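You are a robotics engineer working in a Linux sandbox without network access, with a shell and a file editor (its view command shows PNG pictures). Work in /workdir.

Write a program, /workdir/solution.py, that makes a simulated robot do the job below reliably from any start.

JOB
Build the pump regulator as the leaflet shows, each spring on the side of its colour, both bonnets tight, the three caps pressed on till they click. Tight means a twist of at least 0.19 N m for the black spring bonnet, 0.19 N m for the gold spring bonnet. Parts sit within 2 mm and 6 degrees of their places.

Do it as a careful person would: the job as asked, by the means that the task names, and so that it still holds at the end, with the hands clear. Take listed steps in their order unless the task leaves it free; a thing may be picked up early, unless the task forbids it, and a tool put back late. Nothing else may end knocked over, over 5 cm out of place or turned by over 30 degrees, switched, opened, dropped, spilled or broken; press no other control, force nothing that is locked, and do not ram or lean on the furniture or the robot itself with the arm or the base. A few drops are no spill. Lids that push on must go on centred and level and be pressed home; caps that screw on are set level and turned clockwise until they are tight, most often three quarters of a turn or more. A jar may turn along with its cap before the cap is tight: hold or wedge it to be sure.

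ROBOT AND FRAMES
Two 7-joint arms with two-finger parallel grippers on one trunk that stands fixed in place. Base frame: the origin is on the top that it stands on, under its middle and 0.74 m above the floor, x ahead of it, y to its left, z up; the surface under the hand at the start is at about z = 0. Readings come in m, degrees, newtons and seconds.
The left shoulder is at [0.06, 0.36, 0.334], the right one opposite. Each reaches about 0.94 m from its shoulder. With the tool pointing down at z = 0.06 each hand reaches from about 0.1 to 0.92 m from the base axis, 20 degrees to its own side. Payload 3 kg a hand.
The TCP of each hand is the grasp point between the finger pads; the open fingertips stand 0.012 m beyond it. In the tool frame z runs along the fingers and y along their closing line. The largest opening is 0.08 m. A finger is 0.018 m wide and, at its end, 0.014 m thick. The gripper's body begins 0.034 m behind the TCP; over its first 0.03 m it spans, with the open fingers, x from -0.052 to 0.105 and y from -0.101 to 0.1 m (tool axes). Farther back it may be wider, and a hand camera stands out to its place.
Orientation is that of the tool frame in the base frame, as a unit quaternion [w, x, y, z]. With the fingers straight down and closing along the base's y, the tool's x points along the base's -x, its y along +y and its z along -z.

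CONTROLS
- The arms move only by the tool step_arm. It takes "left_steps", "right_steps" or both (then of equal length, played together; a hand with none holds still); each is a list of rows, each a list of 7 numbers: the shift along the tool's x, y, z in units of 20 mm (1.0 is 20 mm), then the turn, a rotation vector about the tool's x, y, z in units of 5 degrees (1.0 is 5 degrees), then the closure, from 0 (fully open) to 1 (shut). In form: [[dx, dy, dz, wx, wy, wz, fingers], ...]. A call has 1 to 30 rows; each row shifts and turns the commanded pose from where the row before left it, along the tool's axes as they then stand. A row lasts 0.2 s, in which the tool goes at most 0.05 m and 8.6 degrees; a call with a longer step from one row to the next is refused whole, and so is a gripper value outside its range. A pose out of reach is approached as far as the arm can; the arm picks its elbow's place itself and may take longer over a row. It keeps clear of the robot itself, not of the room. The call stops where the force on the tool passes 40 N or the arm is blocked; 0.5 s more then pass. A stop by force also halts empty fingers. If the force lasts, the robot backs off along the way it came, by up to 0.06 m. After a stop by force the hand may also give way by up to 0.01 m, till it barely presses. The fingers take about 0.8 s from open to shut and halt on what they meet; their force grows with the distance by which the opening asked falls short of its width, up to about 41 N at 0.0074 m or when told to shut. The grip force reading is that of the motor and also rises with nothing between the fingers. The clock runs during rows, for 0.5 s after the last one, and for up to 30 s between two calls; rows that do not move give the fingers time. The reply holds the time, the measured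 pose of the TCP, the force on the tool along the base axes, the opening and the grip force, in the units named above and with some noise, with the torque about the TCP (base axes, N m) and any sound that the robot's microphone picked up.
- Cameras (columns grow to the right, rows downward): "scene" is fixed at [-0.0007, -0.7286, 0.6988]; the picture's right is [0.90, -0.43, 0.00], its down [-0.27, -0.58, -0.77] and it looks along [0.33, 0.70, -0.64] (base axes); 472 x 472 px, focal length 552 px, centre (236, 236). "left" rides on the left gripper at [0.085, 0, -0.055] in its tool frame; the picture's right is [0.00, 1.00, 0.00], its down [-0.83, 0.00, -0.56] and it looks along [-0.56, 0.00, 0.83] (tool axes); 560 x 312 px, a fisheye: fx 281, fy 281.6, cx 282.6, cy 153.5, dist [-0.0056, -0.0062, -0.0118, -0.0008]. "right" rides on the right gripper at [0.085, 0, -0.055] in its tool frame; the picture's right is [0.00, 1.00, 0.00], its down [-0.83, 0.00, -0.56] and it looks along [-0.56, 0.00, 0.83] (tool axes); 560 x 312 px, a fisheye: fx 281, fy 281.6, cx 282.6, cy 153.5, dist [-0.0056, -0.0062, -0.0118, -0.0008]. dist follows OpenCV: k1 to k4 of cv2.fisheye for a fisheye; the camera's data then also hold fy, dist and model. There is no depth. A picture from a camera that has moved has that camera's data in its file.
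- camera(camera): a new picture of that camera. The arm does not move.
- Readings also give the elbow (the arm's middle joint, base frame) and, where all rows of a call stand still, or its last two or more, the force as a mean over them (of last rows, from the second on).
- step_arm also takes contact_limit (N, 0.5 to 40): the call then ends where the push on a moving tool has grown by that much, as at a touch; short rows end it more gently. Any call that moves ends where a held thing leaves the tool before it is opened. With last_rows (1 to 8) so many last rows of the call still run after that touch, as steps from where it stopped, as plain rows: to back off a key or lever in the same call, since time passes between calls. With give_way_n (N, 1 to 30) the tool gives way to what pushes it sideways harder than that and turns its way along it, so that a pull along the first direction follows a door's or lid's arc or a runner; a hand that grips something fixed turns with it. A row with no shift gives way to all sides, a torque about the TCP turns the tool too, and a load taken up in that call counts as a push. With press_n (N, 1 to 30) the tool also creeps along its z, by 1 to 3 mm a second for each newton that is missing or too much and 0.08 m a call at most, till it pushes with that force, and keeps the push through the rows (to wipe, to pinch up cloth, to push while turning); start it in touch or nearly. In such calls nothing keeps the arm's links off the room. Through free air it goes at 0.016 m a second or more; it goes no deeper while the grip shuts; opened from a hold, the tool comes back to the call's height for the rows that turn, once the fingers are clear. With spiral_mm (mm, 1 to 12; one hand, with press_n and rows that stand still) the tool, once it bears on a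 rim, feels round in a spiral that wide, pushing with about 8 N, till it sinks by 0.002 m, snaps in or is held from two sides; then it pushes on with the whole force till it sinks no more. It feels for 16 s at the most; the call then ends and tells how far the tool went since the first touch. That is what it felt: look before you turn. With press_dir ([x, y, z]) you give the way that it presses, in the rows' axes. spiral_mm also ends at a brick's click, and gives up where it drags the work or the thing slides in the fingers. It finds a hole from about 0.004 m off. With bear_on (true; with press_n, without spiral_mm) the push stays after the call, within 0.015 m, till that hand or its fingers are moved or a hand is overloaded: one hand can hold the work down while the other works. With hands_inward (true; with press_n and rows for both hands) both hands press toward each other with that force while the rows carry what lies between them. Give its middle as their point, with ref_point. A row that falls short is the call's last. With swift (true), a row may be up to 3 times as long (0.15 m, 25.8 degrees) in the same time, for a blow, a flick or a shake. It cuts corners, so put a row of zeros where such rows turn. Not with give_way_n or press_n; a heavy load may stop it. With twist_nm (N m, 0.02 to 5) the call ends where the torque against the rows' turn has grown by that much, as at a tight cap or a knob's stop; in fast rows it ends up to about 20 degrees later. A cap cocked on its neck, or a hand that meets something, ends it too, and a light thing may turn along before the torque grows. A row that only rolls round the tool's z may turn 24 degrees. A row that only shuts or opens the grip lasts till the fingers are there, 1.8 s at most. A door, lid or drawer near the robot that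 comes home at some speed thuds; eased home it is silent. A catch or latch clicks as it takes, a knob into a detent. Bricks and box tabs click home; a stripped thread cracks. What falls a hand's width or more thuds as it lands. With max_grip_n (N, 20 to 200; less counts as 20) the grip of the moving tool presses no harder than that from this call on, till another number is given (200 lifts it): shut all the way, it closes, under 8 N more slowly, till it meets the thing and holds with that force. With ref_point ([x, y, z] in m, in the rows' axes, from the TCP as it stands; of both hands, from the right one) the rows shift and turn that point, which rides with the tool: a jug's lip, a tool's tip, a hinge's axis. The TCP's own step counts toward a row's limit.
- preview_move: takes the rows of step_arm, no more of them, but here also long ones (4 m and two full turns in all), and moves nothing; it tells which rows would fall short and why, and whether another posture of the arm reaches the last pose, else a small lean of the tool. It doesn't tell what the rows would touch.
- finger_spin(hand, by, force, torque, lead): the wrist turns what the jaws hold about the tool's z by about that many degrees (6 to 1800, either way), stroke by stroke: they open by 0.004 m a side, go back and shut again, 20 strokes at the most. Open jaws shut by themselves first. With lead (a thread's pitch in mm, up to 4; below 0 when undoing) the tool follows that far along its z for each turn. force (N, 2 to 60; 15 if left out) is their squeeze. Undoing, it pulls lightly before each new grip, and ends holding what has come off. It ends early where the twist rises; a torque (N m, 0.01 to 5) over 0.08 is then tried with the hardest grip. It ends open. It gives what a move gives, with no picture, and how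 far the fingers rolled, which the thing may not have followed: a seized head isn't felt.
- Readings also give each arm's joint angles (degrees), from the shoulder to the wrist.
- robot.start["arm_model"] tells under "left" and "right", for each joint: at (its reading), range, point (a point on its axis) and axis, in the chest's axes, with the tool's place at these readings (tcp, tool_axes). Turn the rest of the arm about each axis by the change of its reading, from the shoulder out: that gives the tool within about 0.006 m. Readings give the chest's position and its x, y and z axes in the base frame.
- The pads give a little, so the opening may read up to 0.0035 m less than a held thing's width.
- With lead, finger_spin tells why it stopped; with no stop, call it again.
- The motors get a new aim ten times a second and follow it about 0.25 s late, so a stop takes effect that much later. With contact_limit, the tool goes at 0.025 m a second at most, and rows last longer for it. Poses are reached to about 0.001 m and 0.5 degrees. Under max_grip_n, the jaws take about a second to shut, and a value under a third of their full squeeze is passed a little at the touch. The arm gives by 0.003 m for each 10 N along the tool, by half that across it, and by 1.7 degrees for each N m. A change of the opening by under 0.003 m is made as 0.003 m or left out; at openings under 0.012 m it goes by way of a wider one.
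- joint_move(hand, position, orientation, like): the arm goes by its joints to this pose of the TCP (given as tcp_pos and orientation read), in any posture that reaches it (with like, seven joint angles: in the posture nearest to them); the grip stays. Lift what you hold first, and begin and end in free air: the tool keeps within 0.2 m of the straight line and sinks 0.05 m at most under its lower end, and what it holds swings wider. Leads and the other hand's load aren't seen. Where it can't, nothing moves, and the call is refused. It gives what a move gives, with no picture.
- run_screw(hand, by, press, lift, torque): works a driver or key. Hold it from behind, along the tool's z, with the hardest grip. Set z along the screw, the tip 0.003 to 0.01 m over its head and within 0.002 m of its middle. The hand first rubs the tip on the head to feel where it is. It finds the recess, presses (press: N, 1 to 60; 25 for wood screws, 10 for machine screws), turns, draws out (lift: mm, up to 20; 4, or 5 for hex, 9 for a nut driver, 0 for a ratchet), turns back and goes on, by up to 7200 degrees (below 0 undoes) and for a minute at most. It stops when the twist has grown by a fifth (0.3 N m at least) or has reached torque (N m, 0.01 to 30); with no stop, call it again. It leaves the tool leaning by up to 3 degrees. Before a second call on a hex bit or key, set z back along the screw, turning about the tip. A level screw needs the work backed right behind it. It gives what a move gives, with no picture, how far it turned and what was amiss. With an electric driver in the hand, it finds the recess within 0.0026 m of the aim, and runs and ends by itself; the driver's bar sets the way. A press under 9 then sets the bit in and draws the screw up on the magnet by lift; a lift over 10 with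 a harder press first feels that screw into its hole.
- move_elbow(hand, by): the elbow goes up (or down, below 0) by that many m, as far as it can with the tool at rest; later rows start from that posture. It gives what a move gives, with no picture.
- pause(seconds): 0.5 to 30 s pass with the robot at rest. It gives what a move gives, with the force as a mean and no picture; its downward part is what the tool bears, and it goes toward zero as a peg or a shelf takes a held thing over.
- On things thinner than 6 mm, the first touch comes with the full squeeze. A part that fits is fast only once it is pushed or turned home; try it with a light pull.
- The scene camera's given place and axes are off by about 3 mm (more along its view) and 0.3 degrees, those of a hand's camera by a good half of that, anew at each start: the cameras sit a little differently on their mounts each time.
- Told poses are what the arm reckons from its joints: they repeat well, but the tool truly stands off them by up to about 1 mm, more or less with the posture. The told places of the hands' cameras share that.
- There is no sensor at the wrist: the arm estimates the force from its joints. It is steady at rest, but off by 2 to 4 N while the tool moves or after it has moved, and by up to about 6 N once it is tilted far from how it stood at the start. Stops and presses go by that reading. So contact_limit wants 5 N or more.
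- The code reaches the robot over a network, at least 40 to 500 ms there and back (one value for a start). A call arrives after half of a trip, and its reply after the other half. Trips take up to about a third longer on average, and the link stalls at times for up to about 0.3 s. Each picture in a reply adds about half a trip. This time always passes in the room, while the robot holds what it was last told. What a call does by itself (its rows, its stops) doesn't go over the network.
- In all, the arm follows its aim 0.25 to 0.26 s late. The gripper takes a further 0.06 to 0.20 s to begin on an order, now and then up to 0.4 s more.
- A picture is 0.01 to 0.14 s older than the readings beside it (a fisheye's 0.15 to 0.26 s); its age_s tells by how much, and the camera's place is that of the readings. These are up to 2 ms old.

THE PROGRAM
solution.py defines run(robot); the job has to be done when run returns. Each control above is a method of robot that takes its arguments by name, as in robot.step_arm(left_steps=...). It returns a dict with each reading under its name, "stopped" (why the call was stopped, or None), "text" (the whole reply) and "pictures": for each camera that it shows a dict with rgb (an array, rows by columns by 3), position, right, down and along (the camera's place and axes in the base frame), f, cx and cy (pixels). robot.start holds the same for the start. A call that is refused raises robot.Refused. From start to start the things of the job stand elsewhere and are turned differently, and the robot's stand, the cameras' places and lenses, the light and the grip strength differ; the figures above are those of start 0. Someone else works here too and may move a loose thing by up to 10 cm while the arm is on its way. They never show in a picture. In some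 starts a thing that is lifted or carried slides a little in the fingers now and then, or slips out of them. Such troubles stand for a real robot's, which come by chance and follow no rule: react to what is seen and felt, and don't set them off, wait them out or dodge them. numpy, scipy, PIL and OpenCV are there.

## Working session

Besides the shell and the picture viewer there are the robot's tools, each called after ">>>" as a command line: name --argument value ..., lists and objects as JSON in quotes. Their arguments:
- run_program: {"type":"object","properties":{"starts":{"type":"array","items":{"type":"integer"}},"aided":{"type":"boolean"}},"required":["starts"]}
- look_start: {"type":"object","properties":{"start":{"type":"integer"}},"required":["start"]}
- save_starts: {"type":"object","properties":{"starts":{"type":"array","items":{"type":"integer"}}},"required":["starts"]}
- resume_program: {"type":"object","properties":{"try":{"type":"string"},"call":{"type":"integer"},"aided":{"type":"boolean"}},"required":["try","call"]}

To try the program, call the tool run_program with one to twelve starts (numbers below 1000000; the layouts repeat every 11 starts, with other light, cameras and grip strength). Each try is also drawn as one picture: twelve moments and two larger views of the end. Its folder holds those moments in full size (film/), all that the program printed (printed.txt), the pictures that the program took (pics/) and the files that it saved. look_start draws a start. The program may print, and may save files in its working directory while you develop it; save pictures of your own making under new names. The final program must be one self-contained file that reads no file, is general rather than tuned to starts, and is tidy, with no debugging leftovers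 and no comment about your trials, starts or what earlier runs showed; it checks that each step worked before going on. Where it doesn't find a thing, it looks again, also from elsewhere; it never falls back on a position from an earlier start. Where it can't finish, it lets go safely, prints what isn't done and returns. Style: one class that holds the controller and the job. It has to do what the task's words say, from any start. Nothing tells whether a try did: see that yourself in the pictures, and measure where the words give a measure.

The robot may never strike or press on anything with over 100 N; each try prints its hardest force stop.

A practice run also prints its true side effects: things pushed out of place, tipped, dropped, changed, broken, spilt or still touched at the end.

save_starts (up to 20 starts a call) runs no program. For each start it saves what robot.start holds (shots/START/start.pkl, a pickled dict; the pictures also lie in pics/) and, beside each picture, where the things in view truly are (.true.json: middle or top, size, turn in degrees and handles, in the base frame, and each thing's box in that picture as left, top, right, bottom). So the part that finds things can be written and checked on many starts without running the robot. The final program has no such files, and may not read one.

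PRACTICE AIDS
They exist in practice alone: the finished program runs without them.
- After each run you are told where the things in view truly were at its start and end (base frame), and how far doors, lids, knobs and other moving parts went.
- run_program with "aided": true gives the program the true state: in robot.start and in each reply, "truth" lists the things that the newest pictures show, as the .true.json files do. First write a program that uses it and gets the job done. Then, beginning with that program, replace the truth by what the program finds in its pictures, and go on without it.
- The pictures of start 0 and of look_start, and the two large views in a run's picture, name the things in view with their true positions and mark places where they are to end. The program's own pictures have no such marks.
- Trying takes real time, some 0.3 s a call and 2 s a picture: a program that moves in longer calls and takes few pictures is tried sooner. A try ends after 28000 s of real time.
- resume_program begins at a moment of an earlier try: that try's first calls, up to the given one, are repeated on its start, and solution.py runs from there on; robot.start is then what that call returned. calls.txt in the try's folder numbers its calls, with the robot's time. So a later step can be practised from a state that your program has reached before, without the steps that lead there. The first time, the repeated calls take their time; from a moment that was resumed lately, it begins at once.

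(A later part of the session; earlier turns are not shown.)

```bash
cd /workdir && cat src/10_core.py
```

```text
class Failed(Exception):
    """A step could not be done."""


class Assembler:
    """The controller of both arms and the job."""

    def __init__(self, robot):
        self.robot = robot
        self.now = robot.start
        self.closure = {hand: 0.0 for hand in SIDE}
        self.chain = {hand: self.read_chain(hand) for hand in SIDE}
        self.own = self.height_map(self.own_pieces())
        self.own_maps = [self.swollen(self.own, 2 * margin) for margin in MARGINS]
        self.cameras = {hand: dict(offset=np.zeros(3), turn=np.eye(3)) for hand in SIDE}
        self.bench = None
        self.things = []
        self.carriers = []
        self.body = None
        self.leaflet = None
        self.held = None
        self.active = None

    # ---------------------------------------------------------------- geometry

    @staticmethod
    def unit(v):
        return v / np.linalg.norm(v, axis=-1, keepdims=True)

    @staticmethod
    def heading(angle):
        return np.array([np.cos(np.radians(angle)), np.sin(np.radians(angle)), 0.0])

    @staticmethod
    def bearing(v):
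        return np.degrees(np.arctan2(v[..., 1], v[..., 0]))

    @staticmethod
    def wrap(angle, middle=0.0):
        return (angle - middle + 180) % 360 - 180 + middle

    @staticmethod
    def frame(yaw, tilt=0.0, roll=0.0):
        """Tool axes: leaning by tilt toward the heading yaw, and rolled about that heading."""
        angles = np.stack(np.broadcast_arrays(yaw, roll, 180.0 - np.asarray(tilt)), -1)
        return Rotation.from_euler('ZXY', angles, degrees=True).as_matrix()

    def angles(self, axes):
        yaw, roll, pitch = Rotation.from_matrix(axes).as_euler('ZXY', degrees=True).T
        return yaw, self.wrap(180 - pitch), roll

    def across(self, axis):
        """Two directions at right angles to an axis."""
        u = self.unit(np.cross(axis, UP if abs(axis[2]) < 0.7 else [1.0, 0.0, 0.0]))
        return u, np.cross(axis, u)

    def circle(self, centre, axis, radius, count=24):
        u, v = self.across(axis)
        turn = np.arange(count)[:, None] * 2 * np.pi / count
        return centre + radius * (np.cos(turn) * u + np.sin(turn) * v)

    def hulls(self, thing, count=24):
        """The two rims of each cylinder that a part is made of, without what is sunk in a hole."""
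        foot, axis, sunk = thing['foot'], thing['axis'], thing.get('sunk', 0)
        rim = self.circle(np.zeros(3), axis, MM, count)
        return [np.vstack([foot + axis * z * MM + radius * rim for z in (max(low, sunk), high)])
                for low, high, radius in PARTS[thing['kind']]['rings'] if high > sunk]

    @staticmethod
    def length(kind):
        return PARTS[kind]['rings'][-1][1] * MM

    def middle(self, thing):
        return thing['foot'] + thing['axis'] * self.length(thing['kind']) / 2

    def block(self, place, x, y, z):
        """The corners of a box, given by its spans in mm about a place (centre and yaw)."""
        ahead, left = self.heading(place['yaw']), self.heading(place['yaw'] + 90)
        return np.array([place['centre'] + (a * ahead + b * left + c * UP) * MM for a in x for b in y for c in z])

    def port(self, side):
        """The foot of the body's red (1), middle (0) or green (-1) bore."""
        return self.body['centre'] + self.heading(self.body['yaw'] + 90) * side * 48 * MM

    # ---------------------------------------------------------------- kinematics

    def read_chain(self, hand):
        model, chest = self.robot.start['arm_model'][hand], np.array(self.robot.start['chest position'])
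        return dict(zero=np.radians(model['at']), limits=np.radians(model['range']),
                    points=np.array(model['point']) + chest, axes=self.unit(np.array(model['axis'])),
                    tcp=np.array(model['tcp']) + chest,
                    tool=Rotation.from_matrix(np.array(model['tool_axes']).T).as_matrix())

    def shoulder(self, hand):
        return self.chain[hand]['points'][0] * [1, 1, 0]

    def forward(self, hand, joints):
        """For rows of joint angles: the tool's pose and a point and the direction of each joint's axis."""
        chain = self.chain[hand]
        turn, shift = np.tile(np.eye(3), (len(joints), 1, 1)), np.zeros((len(joints), 3))
        points, axes = [], []
        for j in range(7):
            points.append(turn @ chain['points'][j] + shift)
            axes.append(turn @ chain['axes'][j])
            step = np.outer(joints[:, j] - chain['zero'][j], chain['axes'][j])
            turn = turn @ Rotation.from_rotvec(step).as_matrix()
            shift = points[-1] - turn @ chain['points'][j]
        return turn @ chain['tcp'] + shift, turn @ chain['tool'], np.stack(points, 1), np.stack(axes, 1)

    def inverse(self, hand, places, frames):
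        """Elbow-up joint angles for tool poses, and by how many degrees they keep off their limits."""
        limits, side = self.chain[hand]['limits'], SIDE[hand]
        azimuth = self.bearing(places - self.shoulder(hand))
        roll = self.wrap(side * (self.bearing(frames[:, :, 1]) - 90 - azimuth), -45)
        joints = np.tile([0.0, 10, 0, 135, 0, 35, 0], (len(places), 1))
        joints[:, 0], joints[:, 6] = -side * azimuth, roll
        joints = np.radians(joints)
        for _ in range(40):
            tcp, tool, points, axes = self.forward(hand, joints)
            twist = Rotation.from_matrix(frames @ tool.transpose(0, 2, 1)).as_rotvec()
            error = np.hstack([places - tcp, 0.3 * twist])
            slopes = np.concatenate([np.cross(axes, tcp[:, None] - points), 0.3 * axes], 2)
            gram = slopes.transpose(0, 2, 1) @ slopes + 2e-4 * np.eye(6)
            step = (slopes @ np.linalg.solve(gram, error[..., None]))[..., 0]
            step *= np.minimum(1, 0.3 / (np.abs(step).max(1, keepdims=True) + 1e-9))
            joints = np.clip(joints + step, limits[:, 0] + 0.02, limits[:, 1] - 0.02)
        slack = np.degrees(np.minimum(joints - limits[:, 0], limits[:, 1] - joints).min(1))
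        return joints, np.where(np.linalg.norm(error, axis=1) < 0.002, slack, -1.0)

    # ---------------------------------------------------------------- room to move

    @staticmethod
    def cells(points):
        index = np.round((points[..., :2] - MAP_CORNER) / MAP_CELL).astype(np.int32)
        return np.clip(index, 0, np.array(MAP_SHAPE) - 1)

    def at_points(self, heights, points):
        index = self.cells(points)
        return heights[index[..., 0], index[..., 1]]

    def column(self, centre, radius, top):
        return np.vstack([self.circle(centre + z * UP, UP, radius) for z in (0, top)])

    def own_pieces(self):
        """Convex pieces of the robot's post and of the feet of its arms."""
        pieces = [self.block(ORIGIN, (-120, 63), (-32, 32), (0, 106)),
                  self.column(np.zeros(3), 0.05, 0.05), self.column(np.array([-0.012, 0, 0]), 0.027, 0.45)]
        for hand in SIDE:
            foot = self.shoulder(hand)
            pieces += [self.block(dict(centre=foot, yaw=0.0), (-160, 0), (-97, 97), (0, 90)),
                       self.column(foot, 0.076, 0.14), self.column(foot, 0.06, 0.3)]
        return pieces

    def fixed_pieces(self):
        """Convex pieces of the carriers and of the regulator's body."""
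        pieces = [self.block(carrier, (-75, 75), (-20, 20), (0, 18)) for carrier in self.carriers]
        if self.body:
            pieces += [self.column(bolt, 0.007, 0.018) for bolt in self.block(self.body, (-35, 35), (-101, 101), (0,))]
            pieces += [self.block(self.body, (-45, 45), (-111, 111), (0, 10)),
                       self.block(self.body, (-28, 28), (-78, 78), (0, 68)),
                       self.column(self.port(1), 0.013, 0.078), self.column(self.port(-1), 0.013, 0.078)]
        return pieces

    def height_map(self, pieces):
        heights = np.zeros(MAP_SHAPE, np.float32)
        for piece in sorted(pieces, key=lambda corners: corners[:, 2].max()):
            outline = cv2.convexHull(np.ascontiguousarray(self.cells(piece)[:, ::-1]))
            cv2.fillConvexPoly(heights, outline, float(piece[:, 2].max()))
        return heights

    def relief(self, skip=None):
        """The height map of all that is known to stand on the bench, but for one part."""
        pieces = self.fixed_pieces()
        for thing in self.things:
            if thing is not skip:
                pieces += self.hulls(thing)
        if self.leaflet:
            pieces += [self.block(self.leaflet, (x, 200), (-213, 213), (0, min(270, (x + 6) * 1.45)))
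                       for x in range(-2, 196, 4)]
        return self.height_map(pieces)

    @staticmethod
    def swollen(heights, margin):
        """A height map with all things grown by a margin; the bare bench stays as it is."""
        size = 2 * int(round(margin / MAP_CELL)) + 1
        wide = cv2.dilate(heights, cv2.getStructuringElement(cv2.MORPH_ELLIPSE, (size, size)))
        return np.where(wide > 0, wide + margin, 0)

    @staticmethod
    def hand_points(opening):
        """Points on the hand's faces, in the tool frame."""
        half = opening / MM / 2
        prisms = [(-width, width, outline, 11) for width, outline in HAND]
        for sign in (1, -1):
            prisms += [(sign * half, sign * (half + 14), [(-9, 12), (9, 12), (9, -9), (-9, -9)], 7),
                       (sign * (half + 12), sign * (half + 27), [(-10, -20), (10, -20), (10, -34), (-10, -34)], 10)]
        points = []
        for left, right, outline, pitch in prisms:
            corners = np.array(outline, float)
            rim = np.vstack([np.linspace(a, b, int(np.linalg.norm(b - a) / pitch) + 1, endpoint=False)
                             for a, b in zip(corners, np.roll(corners, -1, 0))])
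            points += [np.insert(rim, 1, y, 1) for y in np.linspace(left, right, int(abs(right - left) / pitch) + 2)]
            points += [np.insert((rim[::2] + corners.mean(0)) / 2, 1, y, 1) for y in (left, right)]
        return np.vstack(points) * MM

    def arm_points(self, hand, joints):
        """Points on the underside of the wrist and forearm, for rows of joint angles."""
        tcp, tool, points, axes = self.forward(hand, joints)
        elbow, wrist, pin = points[:, 3], points[:, 5], axes[:, 5]
        centres = [tcp - 0.207 * tool[:, :, 2], wrist + 0.06 * pin, wrist - 0.06 * pin]
        centres += [wrist + share * (elbow - wrist) for share in (0.25, 0.5, 0.75)]
        ball = np.vstack([self.circle(-UP * np.sin(dip), UP, np.cos(dip), 14) for dip in (0, 0.5, 0.9, 1.3)])
        return np.concatenate([centre[:, None] + 0.062 * ball for centre in centres], 1)

    def depth_in(self, heights, points):
        """By how much each set of points has to rise to be clear of a height map."""
        return (self.at_points(heights, points) - points[..., 2]).max(-1)

    def clearance(self, maps, points):
        """The widest of the margins that each set of points keeps."""
        return np.max([np.where(self.depth_in(heights, points) < 0, margin, 0)
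                       for margin, heights in zip(MARGINS, maps)], 0)

    # ---------------------------------------------------------------- motion

    def pose(self, hand):
        w, x, y, z = self.now[hand + '_orientation']
        return np.array(self.now[hand + '_tcp_pos']), Rotation.from_quat([x, y, z, w]).as_matrix()

    def opening(self, hand):
        return self.now[hand + '_grip_width']

    def force(self, hand):
        return np.array(self.now[hand + '_contact_force'])

    def rows(self, hand, poses, step, turn=8.0):
        """Rows that lead from the present pose through the given ones."""
        place, axes = self.pose(hand)
        rows = []
        for goal, goal_axes in poses:
            spin = Rotation.from_matrix(axes.T @ goal_axes).as_rotvec()
            count = max(1, int(np.ceil(max(np.linalg.norm(goal - place) / step,
                                           np.degrees(np.linalg.norm(spin)) / turn))))
            for k in range(count):
                tool = axes @ Rotation.from_rotvec(spin * k / count).as_matrix()
                shift = tool.T @ (goal - place) / count / 0.02
                rows.append([*shift.tolist(), *(np.degrees(spin) / count / 5).tolist(), self.closure[hand]])
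            place, axes = goal, goal_axes
        return rows

    def still(self, hand, count=1):
        return [[0.0] * 6 + [self.closure[hand]]] * count

    def play(self, hand, rows, **options):
        """Runs rows; returns why they were stopped, or None."""
        for first in range(0, len(rows), 30):
            self.now = self.robot.step_arm(**{hand + '_steps': rows[first:first + 30]}, **options)
            if self.now['stopped']:
                return self.now['stopped']
        return None

    def move(self, hand, place, axes=None, step=0.02, **options):
        axes = self.pose(hand)[1] if axes is None else axes
        return self.play(hand, self.rows(hand, [(place, axes)], step), **options)

    def settle(self, hand, place, axes, within=0.6 * MM):
        """Takes out what the arm lags behind a pose in free air."""
        for _ in range(2):
            at, tool = self.pose(hand)
            askew = np.degrees(Rotation.from_matrix(tool.T @ axes).magnitude())
            log('      settle', _, np.round((at - place) * 1000, 1), round(askew, 2))
            if np.linalg.norm(at - place) < within and askew < 0.6:
                break
            self.move(hand, place, axes, 0.01)

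    def set_jaws(self, hand, opening, **options):
        self.closure[hand] = float(np.clip(1 - opening / 0.08, 0, 1))
        self.play(hand, self.still(hand), **options)

    def route(self, hand, goal, goal_axes):
        """Poses that swing the tool about its shoulder to a goal, no higher than the bench's things ask."""
        start, axes = self.pose(hand)
        yaw, tilt, roll = np.transpose([self.angles(axes), self.angles(goal_axes)])
        base, side = self.shoulder(hand), SIDE[hand]
        reach = [np.linalg.norm((p - base)[:2]) for p in (start, goal)]
        azimuth = np.array([self.bearing(p - base) for p in (start, goal)])
        wrist = self.wrap(side * (yaw - azimuth), np.array([self.now[hand + '_joint angles'][6], -45]))
        count = int(min(22, max(np.linalg.norm(goal - start) / 0.045, np.ptp(wrist) / 16,
                                np.ptp(azimuth) / 8, np.ptp(tilt) / 8))) + 1
        share = np.linspace(0, 1, 3 * count + 1)
        swing, radius, wrist, tilt, roll, level = (np.interp(share, (0, 1), ends) for ends in
                                                   (azimuth, reach, wrist, tilt, roll, (start[2], goal[2])))
        if count > 4:
            radius = np.maximum(radius, np.interp(share, (0, 0.2, 0.8, 1), (reach[0], 0.31, 0.31, reach[1])))
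        places = base + radius[:, None] * np.array([self.heading(a) for a in swing])
        frames = self.frame(swing + side * wrist, tilt, roll)
        points = self.hand_points(max(self.opening(hand), 0.08 * (1 - self.closure[hand])))
        if self.held:
            points = np.vstack([points, *self.hulls(self.held)])
        wide = self.swollen(self.relief(), 0.016)
        cloud = places[:, None] + points @ frames.transpose(0, 2, 1)
        need = np.maximum(level, self.depth_in(np.maximum(wide, np.minimum(self.own_maps[-1], 0.15)), cloud) + 0.008)
        need = np.max([np.pad(need, 3, 'edge')[k:k + len(need)] for k in range(7)], 0)
        places[:, 2] = np.minimum(np.maximum.accumulate(need), np.maximum.accumulate(need[::-1])[::-1])
        places, frames = places[::3], frames[::3]
        joints, _ = self.inverse(hand, places, frames)
        places[:, 2] += max(0.0, self.depth_in(wide, self.arm_points(hand, joints)).max())
        return list(zip(places, frames)) + [(goal, goal_axes)]

    def reachable(self, hand, poses):
        try:
            reply = self.robot.preview_move(**{hand + '_steps': self.rows(hand, poses, 9.0, 179.0)})
        except self.robot.Refused:
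            return False
        log('   preview', len(poses), reply['text'][:130].replace('\n', ' ')) if 'fall short' in reply['text'] else None
        return not any('fall short' in key for key in reply)

    def travel(self, hand, goal, axes):
        """Takes the tool to a pose in free air."""
        poses = self.route(hand, goal, axes)
        stop = self.play(hand, self.rows(hand, poses, 0.03 if self.held else 0.045))
        miss = np.linalg.norm(self.pose(hand)[0] - goal)
        log('travel', hand, goal, np.round(self.angles(axes)), 'top', round(max(p[2] for p, _ in poses), 3), 'miss', round(miss, 4), stop, self.now[hand + '_joint angles'])
        return stop is None and miss < 0.012

    def park(self, hand):
        side = SIDE[hand]
        self.travel(hand, np.array([0.15, side * 0.83, 0.38]), self.frame(side * 45.0))

    def use(self, hand):
        """Makes room for a hand by parking the other."""
        if self.active not in (None, hand):
            self.park(self.active)
        self.active = hand

    # ---------------------------------------------------------------- grasps

    def stance(self, thing):
        rise = thing['axis'][2]
        return 'upright' if rise > 0.95 else 'inverted' if rise < -0.95 else 'lying'

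    @staticmethod
    def tip_reach(lean):
        """How far the corner of a leaning finger stands beyond the grasp point."""
        return (12 * np.cos(np.radians(lean)) + 9 * np.sin(np.radians(abs(lean)))) * MM

    def grasp_options(self, thing):
        """Ways to take a part: (cost, grasp point, (yaw, tilt, roll), jaw opening)."""
        if self.stance(thing) == 'lying':
            return self.side_grasps(thing) + self.end_grasps(thing)
        part, options = PARTS[thing['kind']], []
        widest = 2 * MM * max(ring[2] for ring in part['rings'])
        if self.stance(thing) == 'upright':
            tips = thing['foot'] + thing['axis'] * (part['grip'] - 12) * MM
            tilts = {tilt: 0 if tilt == 0 else 4 + abs(tilt) / 12 for tilt in (0, 10, -10, 18, -18, 26, -26, 33, -33, -41, -50)}
        else:
            low, high, _ = max(part['rings'], key=lambda ring: ring[2])
            tips = thing['foot'] + thing['axis'] * min(high - 1.5, low + 16) * MM
            tilts = {33: 0, 27: 2, -48: 0, -42: 2, 0: 12}
        for yaw in range(0, 360, 10):
            for tilt, cost in tilts.items():
                for shift in (0, 0.004, -0.004):
                    point = tips + UP * self.tip_reach(tilt) + shift * self.heading(yaw)
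                    for gap, extra in ((0.016, 0.0), (0.008, 0.7)):
                        options.append((cost + extra + 300 * abs(shift), point, (yaw, tilt, 0), widest + gap))
        return options

    def side_grasps(self, thing):
        """Grasps across a lying part; those that let it be stood up cost least."""
        part, length, options = PARTS[thing['kind']], self.length(thing['kind']), []
        widest = 2 * MM * max(ring[2] for ring in part['rings'])
        best = max(0.017, min(part['grip'] * MM - 0.004, length * 0.68))
        stations = {best: 0.0, **({length * 0.5: 1.5, length * 0.3: 3.0} if length > 0.03 else {})}
        for gap, extra in ((0.024, 0.0), (0.012, 0.7)):
            points = self.hand_points(widest + gap)
            fingers = points[points[:, 2] > -0.01]
            for sign, lean, roll in ((s, l, r) for s in (1, -1) for r in (0, 8, -8, 15, -15, 22, -22)
                                     for l in (50, 45, 39, 33, 27, 20, 10, 0, -10, -20, -32)):
                angles = (self.bearing(-sign * thing['axis']), sign * lean, roll)
                axes = self.frame(*angles)
                back = self.frame(angles[0], 0, roll)[:, 2]
                for station, cost in stations.items():
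                    point = thing['foot'] + thing['axis'] * station
                    rise = max(0.0, 0.002 - (point[2] + (fingers @ axes[2]).min())) / -back[2]
                    stands = station + (points @ axes.T @ thing['axis']).min() > -0.008 and lean > 15
                    if rise < self.tip_reach(lean) - 0.0035:
                        cost += extra + abs(roll) / 8 + (abs(lean - 40) / 15 if stands else 9 + abs(lean) / 20)
                        options.append((cost, point - rise * back, angles, widest + gap))
        return options

    def end_grasps(self, thing):
        """Grasps from end to end of a lying part, good for carrying it elsewhere."""
        rings = PARTS[thing['kind']]['rings']
        span, tips = rings[-1][1] * MM, 0.002
        if span > 0.074:
            span, tips = rings[-1][0] * MM, self.middle(thing)[2] + (rings[-1][2] + 1.5) * MM
        centre = (thing['foot'] + thing['axis'] * span / 2) * [1, 1, 0]
        return [(13 + abs(tilt) / 10, centre + UP * (tips + self.tip_reach(tilt)),
                 (self.bearing(thing['axis']) + turn, tilt, 0), min(0.08, span + 0.014))
                for turn in (90, -90) for tilt in (0, 10, -10, 20, -20, -30)]

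    def rank(self, options, heights, hands=tuple(SIDE)):
        """Yields (cost, hand, option) for those that keep clear of all things and are in reach, the best first."""
        maps = [self.swollen(heights, margin) for margin in MARGINS]
        options, waiting = sorted(options, key=lambda option: option[0]), []
        for first in range(0, len(options), 300):
            waiting = sorted(waiting + self.rate(options[first:first + 300], maps, hands), key=lambda entry: entry[0])
            bound = options[first + 300][0] + 4 if first + 300 < len(options) else np.inf
            while waiting and waiting[0][0] <= bound:
                yield waiting.pop(0)

    def rate(self, options, maps, hands):
        places = np.array([option[1] for option in options])
        frames = self.frame(*np.transpose([option[2] for option in options]))
        openings = np.array([option[3] for option in options])
        room, own_room = np.zeros((2, len(options)))
        for opening in set(openings):
            chosen = openings == opening
            cloud = places[chosen, None] + self.hand_points(opening) @ frames[chosen].transpose(0, 2, 1)
            room[chosen], own_room[chosen] = self.clearance(maps, cloud), self.clearance(self.own_maps, cloud)
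        free, rated = np.flatnonzero((room > 0) & (own_room > 0)), []
        for hand in hands if len(free) else ():
            joints, slack = self.inverse(hand, places[free], frames[free])
            slack = np.minimum(slack, self.inverse(hand, places[free] + 0.06 * UP, frames[free])[1])
            links = self.arm_points(hand, joints)
            crowding = (self.at_points(self.own, links) > links[..., 2]).mean(1)
            for k, spare, arm, crowded in zip(free, slack, self.clearance(maps, links), crowding):
                if spare > 0 and arm > 0.005:
                    cost = options[k][0] + 0.016 / room[k] + 0.016 / arm + 0.016 / own_room[k]
                    cost += 12 / (min(spare, 30) + 2) + 30 * crowded + (0.5 if hand != self.active else 0)
                    rated.append((cost, hand, options[k]))
                    OWN[hand, id(options[k])] = (own_room[k], round(crowded, 3), round(spare))
        return rated

    def choose(self, options, heights, hands=tuple(SIDE), hover=0.06):
        """The best option that the robot confirms, as (hand, point, axes, opening); or None."""
        refused = []
        for cost, hand, option in self.rank(options, heights, hands):
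            _, point, angles, opening = option
            if any(hand == h and np.abs(self.wrap(np.subtract(angles, a))).max() < 5
                   and np.linalg.norm(point - p) < 0.02 for h, p, a in refused):
                continue
            self.use(hand)
            axes = self.frame(*angles)
            log('  try', round(cost, 1), hand, point, np.round(angles), opening, OWN[hand, id(option)])
            if self.reachable(hand, self.route(hand, point + hover * UP, axes) + [(point, axes)]):
                log('chosen', 'after', len(refused))
                return hand, point, axes, opening
            refused.append((hand, point, angles))
            if len(refused) > 60:
                break
        return None

    def holding_tilt(self, rise):
        """The tool's tilts, from -80 to 80 degrees, and by how much each leaves the held axis off a rise."""
        tilts = np.arange(-80, 80.1, 0.25)
        up = self.frame(0.0, tilts)[:, 2] @ self.held['axis']
        return tilts, np.abs(np.degrees(np.arcsin(np.clip(up, -1, 1))) - rise)

    def resting_options(self, hand):
        """Ways to set the held part down on a free spot: upright if the hand allows it, else lying."""
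        hull, points = np.vstack(self.hulls(self.held)), self.hand_points(self.opening(hand))
        tilts, askew = self.holding_tilt(90)
        ups = self.frame(0.0, tilts)[:, 2]
        heights = -(hull @ ups.T).min(0)
        possible = heights + (points @ ups.T).min(0) > 0.0012
        if askew[possible].min(initial=180) > 9:
            askew = self.holding_tilt(0)[1]
        best = np.argmin(np.where(possible, askew + 0.01 * np.abs(tilts), 999))
        here, middle = self.pose(hand)[0], self.middle(self.held)
        standing = ups[best] @ self.held['axis'] > 0.9
        free = self.swollen(np.maximum(self.relief(), self.own), 0.045 if standing else 0.075)
        spots = []
        for x in np.arange(0.14, 0.55, 0.025):
            for y in np.arange(-0.5, 0.51, 0.025):
                spot = np.array([x, y, 0.0])
                apart = min(np.linalg.norm(spot - self.port(side)) for side in (1, 0, -1))
                if (self.depth_in(free, spot[None] + MM * UP) < 0 and apart > 0.125
                        and np.linalg.norm(spot - self.shoulder(hand)) > 0.33):
                    spots.append((8 * np.linalg.norm((spot - here)[:2]) + 5 * apart, spot))
        options = []
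        for cost, spot in sorted(spots, key=lambda entry: entry[0])[:60]:
            for yaw in range(0, 360, 30):
                point = spot - self.frame(yaw, tilts[best]) @ middle * [1, 1, 0] + heights[best] * UP
                options.append((cost, point, (yaw, tilts[best], 0), min(0.08, self.opening(hand) + 0.016)))
        return options
```

```bash
cd /workdir && cat src/20_see.py
```

```text
    # ---------------------------------------------------------------- pictures

    def look(self, hand):
        self.now = self.robot.pause(seconds=0.5)
        reply = self.robot.camera(camera=hand)
        keep(self, hand, reply)
        return self.view(hand, reply['pictures'][hand])

    @staticmethod
    def lens_map(picture):
        """For each pixel of a view, where it lies in the fisheye picture."""
        lens = np.array([[picture['f'], 0, picture['cx']], [0, picture['fy'], picture['cy']], [0, 0, 1]])
        ideal = np.array([[VIEW_FOCUS, 0, VIEW_SIZE[0] / 2], [0, VIEW_FOCUS, VIEW_SIZE[1] / 2], [0, 0, 1]])
        return cv2.fisheye.initUndistortRectifyMap(lens, np.array(picture['dist'], float), np.eye(3), ideal,
                                                   tuple(VIEW_SIZE.tolist()), cv2.CV_32FC1)

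    def view(self, hand, picture):
        """A picture made ready for use: straightened, balanced and sorted by colour."""
        camera = self.cameras[hand]
        if 'lens' not in camera:
            camera['lens'] = self.lens_map(picture)
        rgb = cv2.remap(np.asarray(picture['rgb'], np.uint8), *camera['lens'], cv2.INTER_CUBIC)
        framed = cv2.remap(np.ones(picture['rgb'].shape[:2], np.uint8), *camera['lens'], cv2.INTER_NEAREST)
        at, tool = self.pose(hand)
        axes = Rotation.from_matrix(np.array([picture[key] for key in ('right', 'down', 'along')]).T).as_matrix()
        view = dict(hand=hand, at=at, tool=tool, place=(picture['position'] - at) @ tool, axes=tool.T @ axes)
        fingers = [at + piece @ tool.T for piece in self.finger_pieces(self.opening(hand))]
        view['clear'] = (cv2.erode(framed, np.ones((7, 7), np.uint8)) > 0) & ~self.cover(view, fingers, 3)
        view['robot'] = self.cover(view, self.own_pieces() + self.link_pieces(hand), 5)
        if 'bench' not in camera:
            area = self.cover(view, [self.block(ORIGIN, (100, 440), (-500, 550), (0,))]) & view['clear']
            camera['bench'] = np.median(rgb[area] / (rgb[area].mean(1, keepdims=True) + 1), 0).astype(np.float32)
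        shares = self.colour_shares(rgb / camera['bench'])
        return dict(view, rgb=rgb, shares={name: (255 * share).astype(np.uint8) for name, share in shares.items()})

    @staticmethod
    def colour_shares(rgb):
        """For each colour and for the bare bench, how much of each pixel shows it."""
        red, green, blue = cv2.split(cv2.GaussianBlur(rgb, (0, 0), 0.8))
        tint = 3 * np.dstack([red - green, green - blue]) / (red + green + blue + 12)[..., None]
        names = [name for name in COLOURS if name != 'blue']
        tints = np.array([COLOURS[name] for name in names], np.float32)
        strength = np.linalg.norm(tints, axis=1)
        nearest = (tint @ (tints / strength[:, None]).T).argmax(2)
        depth = cv2.magnitude(tint[..., 0], tint[..., 1]) / np.minimum(strength, 0.45)[nearest]
        share = np.clip(2 * depth - 0.5, 0, 1)
        shares = {name: share * (nearest == k) for k, name in enumerate(names)}
        shares['blue'] = shares['grey'] * np.clip((depth - 1.6) / 0.7, 0, 1)
        shares['grey'] = shares['grey'] - shares['blue']
        return {**shares, 'bench': 1 - share}

    @staticmethod
    def finger_pieces(opening):
        half = opening / MM / 2
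        sections = [[(9, half, half + 14, 12), (10, half - 1, half + 16, -10)],
                    [(10, half + 2, half + 16, -8), (11, half + 10, half + 34, -34)]]
        return [np.array([(x, sign * y, z) for width, inner, outer, z in section for x in (-width, width)
                          for y in (inner, outer)]) * MM for section in sections for sign in (1, -1)]

    def link_pieces(self, looking):
        """Convex pieces round the links of both arms and round the other hand."""
        ball = np.vstack([self.circle(UP * np.sin(rise), UP, np.cos(rise), 8) for rise in (-1.1, -0.4, 0.4, 1.1)])
        pieces = []
        for hand in SIDE:
            tcp, _, points, _ = self.forward(hand, np.radians([self.now[hand + '_joint angles']]))
            links = [(points[0, 1], points[0, 3], 0.085)]
            if hand != looking:
                links += [(points[0, 3], points[0, 5], 0.08), (points[0, 5], tcp[0], 0.12)]
            pieces += [np.vstack([start + radius * ball, end + radius * ball]) for start, end, radius in links]
        return pieces

    def seen_from(self, view, points):
        """Points in the frame of a view's camera, its mounting error taken out."""
        camera = self.cameras[view['hand']]
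        local = ((points - view['at']) @ view['tool'] - camera['offset']) @ camera['turn']
        return (local - view['place']) @ view['axes']

    @staticmethod
    def flatten(local):
        return VIEW_FOCUS * local[..., :2] / np.maximum(local[..., 2:], 0.005) + VIEW_SIZE / 2

    def project(self, view, points):
        return self.flatten(self.seen_from(view, points))

    def outline(self, view, piece):
        """The convex outline of a piece in a view, cut off just before the camera."""
        local = self.seen_from(view, piece)
        front, back = local[local[:, 2] > 0.01], local[local[:, 2] <= 0.01]
        if len(back):
            share = (front[:, None, 2:] - 0.01) / (front[:, None, 2:] - back[:, 2:])
            front = np.vstack([front, (front[:, None] + share * (back - front[:, None])).reshape(-1, 3)])
        return cv2.convexHull(self.flatten(front).astype(np.float32))[:, 0] if len(front) > 2 else None

    def cover(self, view, pieces, margin=0):
        """The pixels that some pieces cover."""
        mask = np.zeros(VIEW_SIZE[::-1], np.uint8)
        for outline in (self.outline(view, piece) for piece in pieces):
            if outline is not None:
                cv2.fillPoly(mask, [np.round(outline).astype(np.int32)], 1)
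        return cv2.dilate(mask, cv2.getStructuringElement(cv2.MORPH_ELLIPSE, (2 * margin + 1,) * 2)) > 0

    @staticmethod
    def sample(image, pixels):
        pixels = pixels.astype(np.float32)
        return cv2.remap(image, pixels[..., 0], pixels[..., 1], cv2.INTER_LINEAR).astype(np.float32)

    # ---------------------------------------------------------------- fitting edges

    def rim_points(self, view, pieces, spacing=3.0):
        """Points along the joint outline of convex pieces, and its outward normals in the view."""
        outlines, points, normals = [self.outline(view, piece) for piece in pieces], [], []
        for piece, own in zip(pieces, outlines):
            if self.seen_from(view, piece)[:, 2].min() < 0.015:
                continue
            flat = self.project(view, piece).astype(np.float32)
            order = cv2.convexHull(flat, returnPoints=False)[:, 0]
            order = np.append(order, order[0])
            sides = np.diff(flat[order], axis=0)
            along = np.append(0, np.cumsum(np.linalg.norm(sides, axis=1)))
            stations = np.arange(spacing / 2, along[-1], max(spacing, along[-1] / 120))
            side = np.searchsorted(along, stations) - 1
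            spots = np.stack([np.interp(stations, along, values) for values in piece[order].T], 1)
            outward = self.unit(sides[side, ::-1] * [1, -1])
            beyond = self.project(view, spots) + 1.5 * outward
            bare = [all(other is own or other is None or cv2.pointPolygonTest(other, tuple(pixel), False) < 0
                        for other in outlines) for pixel in beyond]
            points.append(spots[bare])
            normals.append(outward[bare])
        return np.vstack([np.zeros((0, 3))] + points), np.vstack([np.zeros((0, 2))] + normals)

    def edge_response(self, view, pixels, normals, colour, offsets):
        """How much each offset along the normals looks like the edge of a thing of that colour."""
        line = pixels[:, None] + offsets[:, None] * normals[:, None]
        along = np.array([-1.5, 0, 1.5])[:, None, None, None] * (normals[:, ::-1] * [1, -1])[:, None]
        inner, outer = (sum(self.sample(view['rgb'], line + shift + step * normals[:, None]) for shift in along)
                        / self.cameras[view['hand']]['bench'] for step in (-1, 1))
        change = (inner - outer) / (inner.mean((1, 2), keepdims=True) + 40)
        bright = change.mean(2)
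        if colour in ('light', 'dark'):
            response = np.maximum(bright if colour == 'light' else -bright, 0)
        else:
            tint = -np.diff(change, axis=2)
            toward = tint @ self.unit(np.array(COLOURS[colour]))
            inside = self.sample(view['shares'][colour], line - 2 * normals[:, None]) / 255
            outside = self.sample(view['shares']['bench'], line + 3 * normals[:, None]).max(1, keepdims=True) / 255
            response = 2 * np.maximum(toward, 0) + (0.7 - 0.55 * outside) * np.abs(bright) * (colour == 'grey')
            response *= 0.2 + 0.8 * inside
        return response / (response.max(1, keepdims=True) + 0.06)

    def align(self, views, shapes, moves, hidden=()):
        """Fits shapes (pieces, colour) to the edges in views.

        moves(view) lists the widest motion that is tried in each direction, as a shift and a turn about the origin.
        Returns how much of each motion it took, and how much of the outline was found."""
        offsets, slopes, responses = np.arange(-24, 24.1, 0.25), [], []
        for view in views:
            usable = (view['clear'] & ~self.cover(view, hidden, 2)).astype(np.float32)
            motion = np.array(moves(view))
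            for pieces, colour in shapes:
                points, normals = self.rim_points(view, pieces)
                pixels = self.project(view, points)
                seen = self.sample(usable, pixels[None])[0] > 0.5 if len(points) else []
                if np.any(seen):
                    points, normals, pixels = points[seen], normals[seen], pixels[seen]
                    nudged = points + 0.01 * (motion[:, None, :3] + np.cross(motion[:, None, 3:], points))
                    slope = 100 * ((self.project(view, nudged) - pixels) * normals).sum(2)
                    slopes.append(np.vstack([slope, np.full(len(points), 0.8)]))
                    near = np.abs(offsets) < np.linalg.norm(slope, axis=0).max() + 3
                    responses.append(np.zeros((len(points), len(offsets)), np.float32))
                    responses[-1][:, near] = self.edge_response(view, pixels, normals, colour, offsets[near])
        if sum(len(response) for response in responses) < 12:
            return np.zeros(len(motion)), 0.0
        amounts, found = self.best_fit(np.hstack(slopes), np.vstack(responses), offsets)
        return amounts[:-1], found

    @staticmethod
    def best_fit(slopes, responses, offsets):
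        """The amounts of motion that carry most outline points onto edges: a wide search, then least squares."""
        def score(tries, blur):
            index = np.clip(np.round((tries @ slopes - offsets[0]) * 4).astype(int), 0, len(offsets) - 1)
            return cv2.GaussianBlur(responses, (0, 1), blur)[np.arange(len(responses)), index].mean(-1)

        dice, best = np.random.default_rng(0), np.zeros(len(slopes))
        for width, blur in ((1.0, 5.0), (0.5, 3.0), (0.25, 2.0), (0.12, 1.0)):
            tries = np.clip(best + width * dice.uniform(-1, 1, (800, len(best))), -1, 1)
            tries[0] = best
            best = tries[np.argmax(score(tries, blur) - 0.01 * (tries ** 2).sum(1))]
        for window in np.linspace(1.5, 0.9, 14):
            pull = responses ** 3 * np.exp(-0.5 * ((offsets - (best @ slopes)[:, None]) / window) ** 2)
            trust = pull.sum(1) + 1e-9
            weighted = slopes * trust / trust.max()
            best = np.linalg.solve(weighted @ slopes.T + 0.15 * np.eye(len(best)), weighted @ (pull @ offsets / trust))
        return best, float(score(best, 0.5))

    @staticmethod
    def shifts(size, *directions):
        return [np.append(size * np.asarray(direction), (0, 0, 0)) for direction in directions]

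    @staticmethod
    def turns(degrees, pivot, *axes):
        return [np.radians(degrees) * np.append(np.cross(pivot, axis), axis) for axis in axes]

    def fit(self, views, shapes, pivot, moves, hidden=()):
        """Aligns shapes that move as one; returns the pivot's shift, the turn and how much outline was found."""
        amounts, found = self.align(views, shapes, lambda view: moves, hidden)
        shift, spin = np.split(amounts @ moves, 2)
        return shift + np.cross(spin, pivot), Rotation.from_rotvec(spin).as_matrix(), found
```

```bash
cd /workdir && cat src/30_find.py src/99_dev.py
```

```text
    # ---------------------------------------------------------------- finding the fixtures

    @staticmethod
    def grid(xs, ys, cell):
        x, y = np.meshgrid(np.arange(*xs, cell), np.arange(*ys, cell), indexing='ij')
        return np.dstack([x, y, np.zeros_like(x)])

    def plan(self, views, images, points):
        """The mean of what the views' images show at a grid of points; near views count more."""
        total, weights = 0.0, 0.4
        for view, image in zip(views, images):
            local = self.seen_from(view, points)
            pixels = self.flatten(local)
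            weight = np.minimum(0.35 / np.linalg.norm(local, axis=-1), 1.3) ** 2
            weight *= self.sample((image != 0).astype(np.float32), pixels)
            total, weights = total + weight * self.sample(image, pixels), weights + weight
        return total / weights

    def evidence(self, view, colour, hidden=()):
        """An image that is 1 where a colour shows, -1 on the bare bench and 0 where neither can be told."""
        shares = view['shares']
        shown = shares[colour] * ~(view['robot'] | self.cover(view, hidden, 2))
        return (shown.astype(np.float32) - shares['bench']) * view['clear'] / 255

    def find_block(self, views, colour, height, x, y, area, yaws, hidden=()):
        """The place where a level rectangle (its spans in mm) of a colour stands out best from the bench."""
        points = self.grid(*area, 0.004)
        plan = self.plan(views, [self.evidence(view, colour, hidden) for view in views], points + height * UP)
        size = (int(np.hypot(np.abs(x).max(), np.abs(y).max()) / 4) + 5) * 0.004
        pattern, best = self.grid((-size, size + MM), (-size, size + MM), 0.004) / MM, (0.0, None)
        for yaw in yaws:
            a, b = pattern @ self.heading(yaw), pattern @ self.heading(yaw + 90)
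            outside = np.max([x[0] - a, a - x[1], y[0] - b, b - y[1]], 0)
            kernel = np.clip(-outside / 2, -1, 1) * (outside < 14)
            scores = cv2.filter2D(plan, -1, kernel / np.abs(kernel).sum(), borderType=cv2.BORDER_CONSTANT)
            if scores.max() > best[0]:
                best = scores.max(), dict(centre=points.reshape(-1, 3)[scores.argmax()], yaw=float(yaw))
        log('block', colour, best)
        return best[1] if best[0] > 0.25 else None

    def fit_place(self, views, place, shapes, reach, turn, hidden=()):
        """Moves a place on the bench till the shapes that stand there meet the views' edges."""
        for share in (1.0, 0.4):
            moves = self.shifts(reach * share, (1, 0, 0), (0, 1, 0)) + self.turns(turn * share, place['centre'], UP)
            shift, spin, found = self.fit(views, shapes(place), place['centre'], moves, hidden)
            place.update(centre=place['centre'] + shift, yaw=place['yaw'] + self.bearing(spin[:, 0]))
        return found

    def slab(self, place, length, width, corner, heights):
        """A block with rounded upright edges, all in mm."""
        return np.vstack([self.circle(centre, UP, corner * MM, 12) for centre in self.block(
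            place, (corner - length / 2, length / 2 - corner), (corner - width / 2, width / 2 - corner), heights)])

    def body_shapes(self, body):
        return [([self.slab(body, 88, 220, 3, (0, 10))], 'blue'), ([self.slab(body, 56, 156, 8, (68,))], 'grey')]

    def carrier_shapes(self, carrier):
        return [([self.slab(carrier, 150, 40, 4, (0, 18))], 'grey')]

    def leaflet_piece(self, leaflet):
        return np.vstack([self.block(leaflet, (0, 193), (-210, 210), (0,)),
                          self.block(leaflet, (186, 193), (-210, 210), (265,))])

    def find_fixtures(self, views):
        """Finds the regulator's body, the leaflet and the two carriers; tells whether the body is there."""
        self.body = self.find_block(views, 'blue', 0.01, (-44, 44), (-110, 110), ((0.1, 0.6), (-0.5, 0.5)),
                                    range(-90, 90, 3))
        if not self.body:
            return False
        log('body', self.fit_place(views, self.body, self.body_shapes, 0.007, 3))
        self.carriers = []
        self.leaflet = self.find_block(views, 'grey', 0.0, (0, 200), (-210, 210), ((0.3, 0.8), (-0.55, 0.65)),
                                       range(-30, 31, 2), self.fixed_pieces())
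        if self.leaflet:
            log('leaflet', self.fit_place(views, self.leaflet, lambda place: [([self.leaflet_piece(place)], 'grey')], 0.012, 2))
        for _ in range(2):
            carrier = self.find_block(views, 'grey', 0.016, (-75, 75), (-20, 20), ((0.0, 0.62), (-0.56, 0.62)),
                                      range(-180, 0, 4), self.scenery())
            if carrier:
                log('carrier', self.fit_place(views, carrier, self.carrier_shapes, 0.006, 4, self.scenery()))
                self.carriers.append(carrier)
        return True

    def bore_shapes(self):
        """The sharp edges on top of the empty body."""
        discs = [(0, 68, 6.7, 'dark'), (1, 77, 6.3, 'dark'), (-1, 77, 7.8, 'dark'),
                 (1, 78, 12.8, 'light'), (-1, 78, 12.8, 'light')]
        return [([self.circle(self.port(side) + z * MM * UP, UP, radius * MM, 48)], shade)
                for side, z, radius, shade in discs] + self.body_shapes(self.body)[1:]

    def label_match(self, views):
        """How well the red and the green label lie where the body's present heading puts them."""
        return sum(float(view['shares'][colour][self.cover(view, [self.block(self.body, (-28,), span, (36, 60))])].sum())
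                   for view in views for colour, span in (('red', (20, 75)), ('green', (-75, -20))))

    def calibrate(self, hand, views):
        """Fits the place of the body and the mounting error of a hand's camera to views from all round."""
        camera = self.cameras[hand]
        for size, turn in ((0.005, 0.3), (0.003, 0.6), (0.0015, 0.4), (0.001, 0.4)):
            body = self.shifts(size, (1, 0, 0), (0, 1, 0)) + self.turns(turn, self.body['centre'], UP)
            amounts, found = self.align(views, self.bore_shapes(), lambda view: (
                body + self.shifts(-size, *view['tool'].T) + self.turns(-turn, view['at'], *view['tool'].T)))
            self.body = dict(centre=self.body['centre'] + size * np.append(amounts[:2], 0),
                             yaw=self.body['yaw'] + turn * amounts[2])
            camera.update(offset=camera['offset'] + size * amounts[3:6], body=self.body,
                          turn=Rotation.from_rotvec(np.radians(turn) * amounts[6:]).as_matrix() @ camera['turn'])
        log('calibrated', hand, self.body, camera['offset'], np.degrees(Rotation.from_matrix(camera['turn']).as_rotvec()), found)
        return found > 0.6

    def find_bench(self, views):
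        """Marks the cells of the height map that lie on the bench top."""
        points = self.grid(*BENCH, 0.004)
        plan = self.plan(views, [(view['shares']['bench'] / np.float32(127) - 1) * view['clear'] for view in views], points)
        bare = cv2.morphologyEx((plan > 0.2).astype(np.uint8), cv2.MORPH_OPEN, np.ones((5, 5), np.uint8))
        _, labels, sizes, _ = cv2.connectedComponentsWithStats(bare)
        top = points[labels == 1 + sizes[1:, cv2.CC_STAT_AREA].argmax()]
        self.bench = cv2.erode(self.height_map([top + UP]), np.ones((7, 7), np.uint8)) > 0

    def scenery(self):
        """Convex pieces of the body, the carriers and the leaflet."""
        return self.fixed_pieces() + ([self.leaflet_piece(self.leaflet)] if self.leaflet else [])

    # ---------------------------------------------------------------- finding the parts

    def posed(self, kind, spot, stance):
        """A part that rests with its middle over a spot: upright (90), inverted (-90) or lying, top toward a heading."""
        rings = np.array(PARTS[kind]['rings']) * MM
        if stance in ('upright', 'inverted'):
            axis = UP if stance == 'upright' else -UP
        else:
            centre = np.average(rings[:, :2].mean(1), weights=np.diff(rings[:, :2])[:, 0] * rings[:, 2] ** 2)
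            rises = np.radians(np.arange(-25, 25.1, 0.5))[:, None, None]
            heights = (rings[:, 2:] * np.cos(rises) - (rings[:, :2] - centre) * np.sin(rises)).max((1, 2))
            rise = rises.ravel()[heights.argmin()]
            axis = self.heading(stance) * np.cos(rise) + UP * np.sin(rise)
        thing = dict(kind=kind, foot=spot - axis * self.length(kind) / 2, axis=axis)
        thing['foot'][2] += spot[2] - np.vstack(self.hulls(thing))[:, 2].min()
        return thing

    def match(self, thing, views, images, reach):
        """Slides a part over the bench to where its outline holds the most evidence, and notes how well it fits."""
        steps = self.grid((-reach, reach + 1e-6), (-reach, reach + 1e-6), max(0.5 * MM, reach / 14))
        pieces, sums, area = self.hulls(thing, 16), np.zeros((*steps.shape[:2], 2)), 1.0
        for view, image in zip(views, images):
            local = self.seen_from(view, self.middle(thing) + steps)
            pixels = self.flatten(local)
            centre = pixels[len(steps) // 2, len(steps) // 2]
            if local[..., 2].min() < 0.04 or np.any(np.abs(centre - VIEW_SIZE / 2) > VIEW_SIZE / 2 + 20):
                continue
            flat = [cv2.convexHull(self.project(view, piece).astype(np.float32))[:, 0] for piece in pieces]
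            corner, far = np.floor(np.vstack(flat).min(0)) - 1, np.ceil(np.vstack(flat).max(0)) + 2
            mask = np.zeros((3 * (far - corner)).astype(int)[::-1], np.float32)
            for outline in flat:
                cv2.fillConvexPoly(mask, np.round(3 * (outline - corner) + 1).astype(np.int32), 1)
            mask = cv2.resize(mask, None, fx=1 / 3, fy=1 / 3, interpolation=cv2.INTER_AREA)
            span = np.ceil(np.abs(pixels - centre).max((0, 1))) + 1
            patch = self.sample(image, self.grid(*np.stack([corner - span, far + span], 1), 1).transpose(1, 0, 2))
            held, told = (cv2.matchTemplate(layer, mask, cv2.TM_CCORR) for layer in (patch, np.abs(patch)))
            held = (held + cv2.dilate(held, np.ones((3, 3), np.uint8))) / 2
            sums += self.sample(np.dstack([held, told]), pixels - centre + span)
            area += mask.sum()
        best = np.unravel_index(sums[..., 0].argmax(), steps.shape[:2])
        score, told = sums[best]
        return dict(thing, foot=thing['foot'] + steps[best], score=score - 0.08 * (area - told),
                    fit=score / (told + 20), seen=told / area)

    def best_pose(self, kind, spot, views, images):
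        """The best of all the ways in which a part can rest near a spot."""
        def attempt(stance, place, reach):
            return self.match(self.posed(kind, place * [1, 1, 0] + spot * UP, stance), views, images, reach)

        rings, length = PARTS[kind]['rings'], self.length(kind)
        stances = ['upright'] + ['inverted'] * (len(rings) > 1 and length < 0.03)
        standing = [attempt(stance, spot, 0.012) for stance in stances]
        for thing in standing[1:]:
            thing['score'] -= 0.03 * abs(thing['score'])
        lying = max((attempt(heading, spot, 0.008 + length / 3) for heading in
                     range(0, 360 if len(rings) > 1 else 180, 20)), key=lambda thing: thing['score'])
        for turns, reach in (((-8, 0, 8, 172, 180, 188), 0.008), ((-4, -2, 0, 2, 4), 0.004)):
            lying = max((attempt(self.bearing(lying['axis']) + turn, self.middle(lying), reach) for turn in turns),
                        key=lambda thing: thing['score'])
        lying['score'] -= 0.05 * abs(lying['score'])
        return max(standing + [lying], key=lambda thing: thing['score'])

    def colour_evidence(self, views, colour, known):
        """Evidence for a colour in each view, without what the scenery and the known parts account for."""
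        hidden = [piece for thing in known for piece in self.hulls(thing)]
        if colour == 'grey':
            hidden += self.scenery()
        else:
            hidden += [self.leaflet_piece(self.leaflet)] if self.leaflet else []
            hidden += [self.block(self.body, (-28, 28), (-78, 78), (36, 60))] * (colour in ('red', 'green'))
        return [self.evidence(view, colour, hidden) for view in views]

    def refine(self, thing, views, reach=0.003, hidden=()):
        """A part moved over the bench, and turned if it lies, till its outline meets the edges in the views."""
        middle, colour = self.middle(thing), PARTS[thing['kind']]['colour']
        moves = self.shifts(reach, (1, 0, 0), (0, 1, 0))
        if self.stance(thing) == 'lying':
            moves += self.turns(6, middle, UP)
        shift, spin, found = self.fit(views, [(self.hulls(thing, 48), colour)], middle, moves, hidden)
        return dict(thing, foot=middle + shift + spin @ (thing['foot'] - middle), axis=spin @ thing['axis'], edges=found)

    def spools_in_carriers(self, views, kinds):
        """The spools that stand in the carriers' holes."""
        holes = [hole for carrier in self.carriers for hole in self.block(carrier, (-50, 0, 50), (0,), (6,))]
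        found = []
        for kind in ('pressure spool', 'flow spool'):
            taken = [thing['foot'] for thing in self.things + found]
            tries = [self.refine(dict(kind=kind, foot=hole, axis=UP, sunk=12), views, 0.0015) for hole in holes
                     if kind in kinds and all(np.linalg.norm(hole - foot) > 0.01 for foot in taken)]
            log('   holes', kind, [round(t['edges'], 2) for t in tries])
            best = max(tries, key=lambda thing: thing['edges'], default=None)
            if best and best['edges'] > 0.42:
                found.append(best)
        return found

    def detect(self, views, kinds, area=BENCH):
        """Looks in an area for parts of the listed kinds, apart from those already known."""
        points = self.grid(*area, MAP_CELL)
        points[..., 2] = self.at_points(self.height_map(self.fixed_pieces()), points)
        free = self.at_points(self.bench & (self.own < 0.04), points)
        found = self.spools_in_carriers(views, kinds)
        wanted = [kind for kind in kinds if all(thing['kind'] != kind for thing in found)]
        for colour in ('yellow', 'red', 'green', 'brass', 'grey'):
            fresh, misses = free.copy(), 0
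            while misses < 4 and any(PARTS[kind]['colour'] == colour for kind in wanted):
                images = self.colour_evidence(views, colour, self.things + found)
                plan = cv2.GaussianBlur(self.plan(views, images, points + 0.008 * UP), (0, 0), 2.0) * fresh
                if plan.max() < 0.2:
                    break
                spot = points.reshape(-1, 3)[plan.argmax()]
                tries = [self.best_pose(kind, spot, views, images) for kind in PARTS if PARTS[kind]['colour'] == colour]
                thing = max(tries, key=lambda thing: thing['score'])
                log('   blob', colour, spot, round(plan.max(), 2), [(t['kind'], self.stance(t), int(t['score']), round(t['fit'], 2), round(t['seen'], 2)) for t in sorted(tries, key=lambda t: -t['score'])[:2]])
                if thing['kind'] in wanted and thing['fit'] > 0.6 and thing['seen'] > 0.25:
                    wanted.remove(thing['kind'])
                    found.append(thing)
                else:
                    misses += 1
                    fresh &= np.linalg.norm((points - spot)[..., :2], axis=2) > 0.015
        return found


np.set_printoptions(precision=4, suppress=True, linewidth=200)
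OWN = {}
LOG = open('log.txt', 'w')
COUNT = [0]
def log(*a):
    print(*a, file=LOG, flush=True)

def keep(self, hand, reply):
    import pickle, sys
    COUNT[0] += 1
    f = sys._getframe(2)
    tag = f.f_code.co_name
    state = {k: getattr(self, k, None) for k in ('things', 'carriers', 'body', 'leaflet', 'held', 'stack')}
    state['cameras'] = {h: {k: v for k, v in c.items() if k != 'lens'} for h, c in self.cameras.items()}
    pickle.dump(dict(pic=reply['pictures'][hand], truth=reply.get('truth'), now={k: v for k, v in self.now.items() if k not in ('pictures', 'truth', 'text')}, hand=hand, tag=tag, state=state), open('s%03d_%s.pkl' % (COUNT[0], tag), 'wb'))
    log('  [pic %d %s t=%s]' % (COUNT[0], tag, self.now['t']))
    self.truth = reply.get('truth')
```

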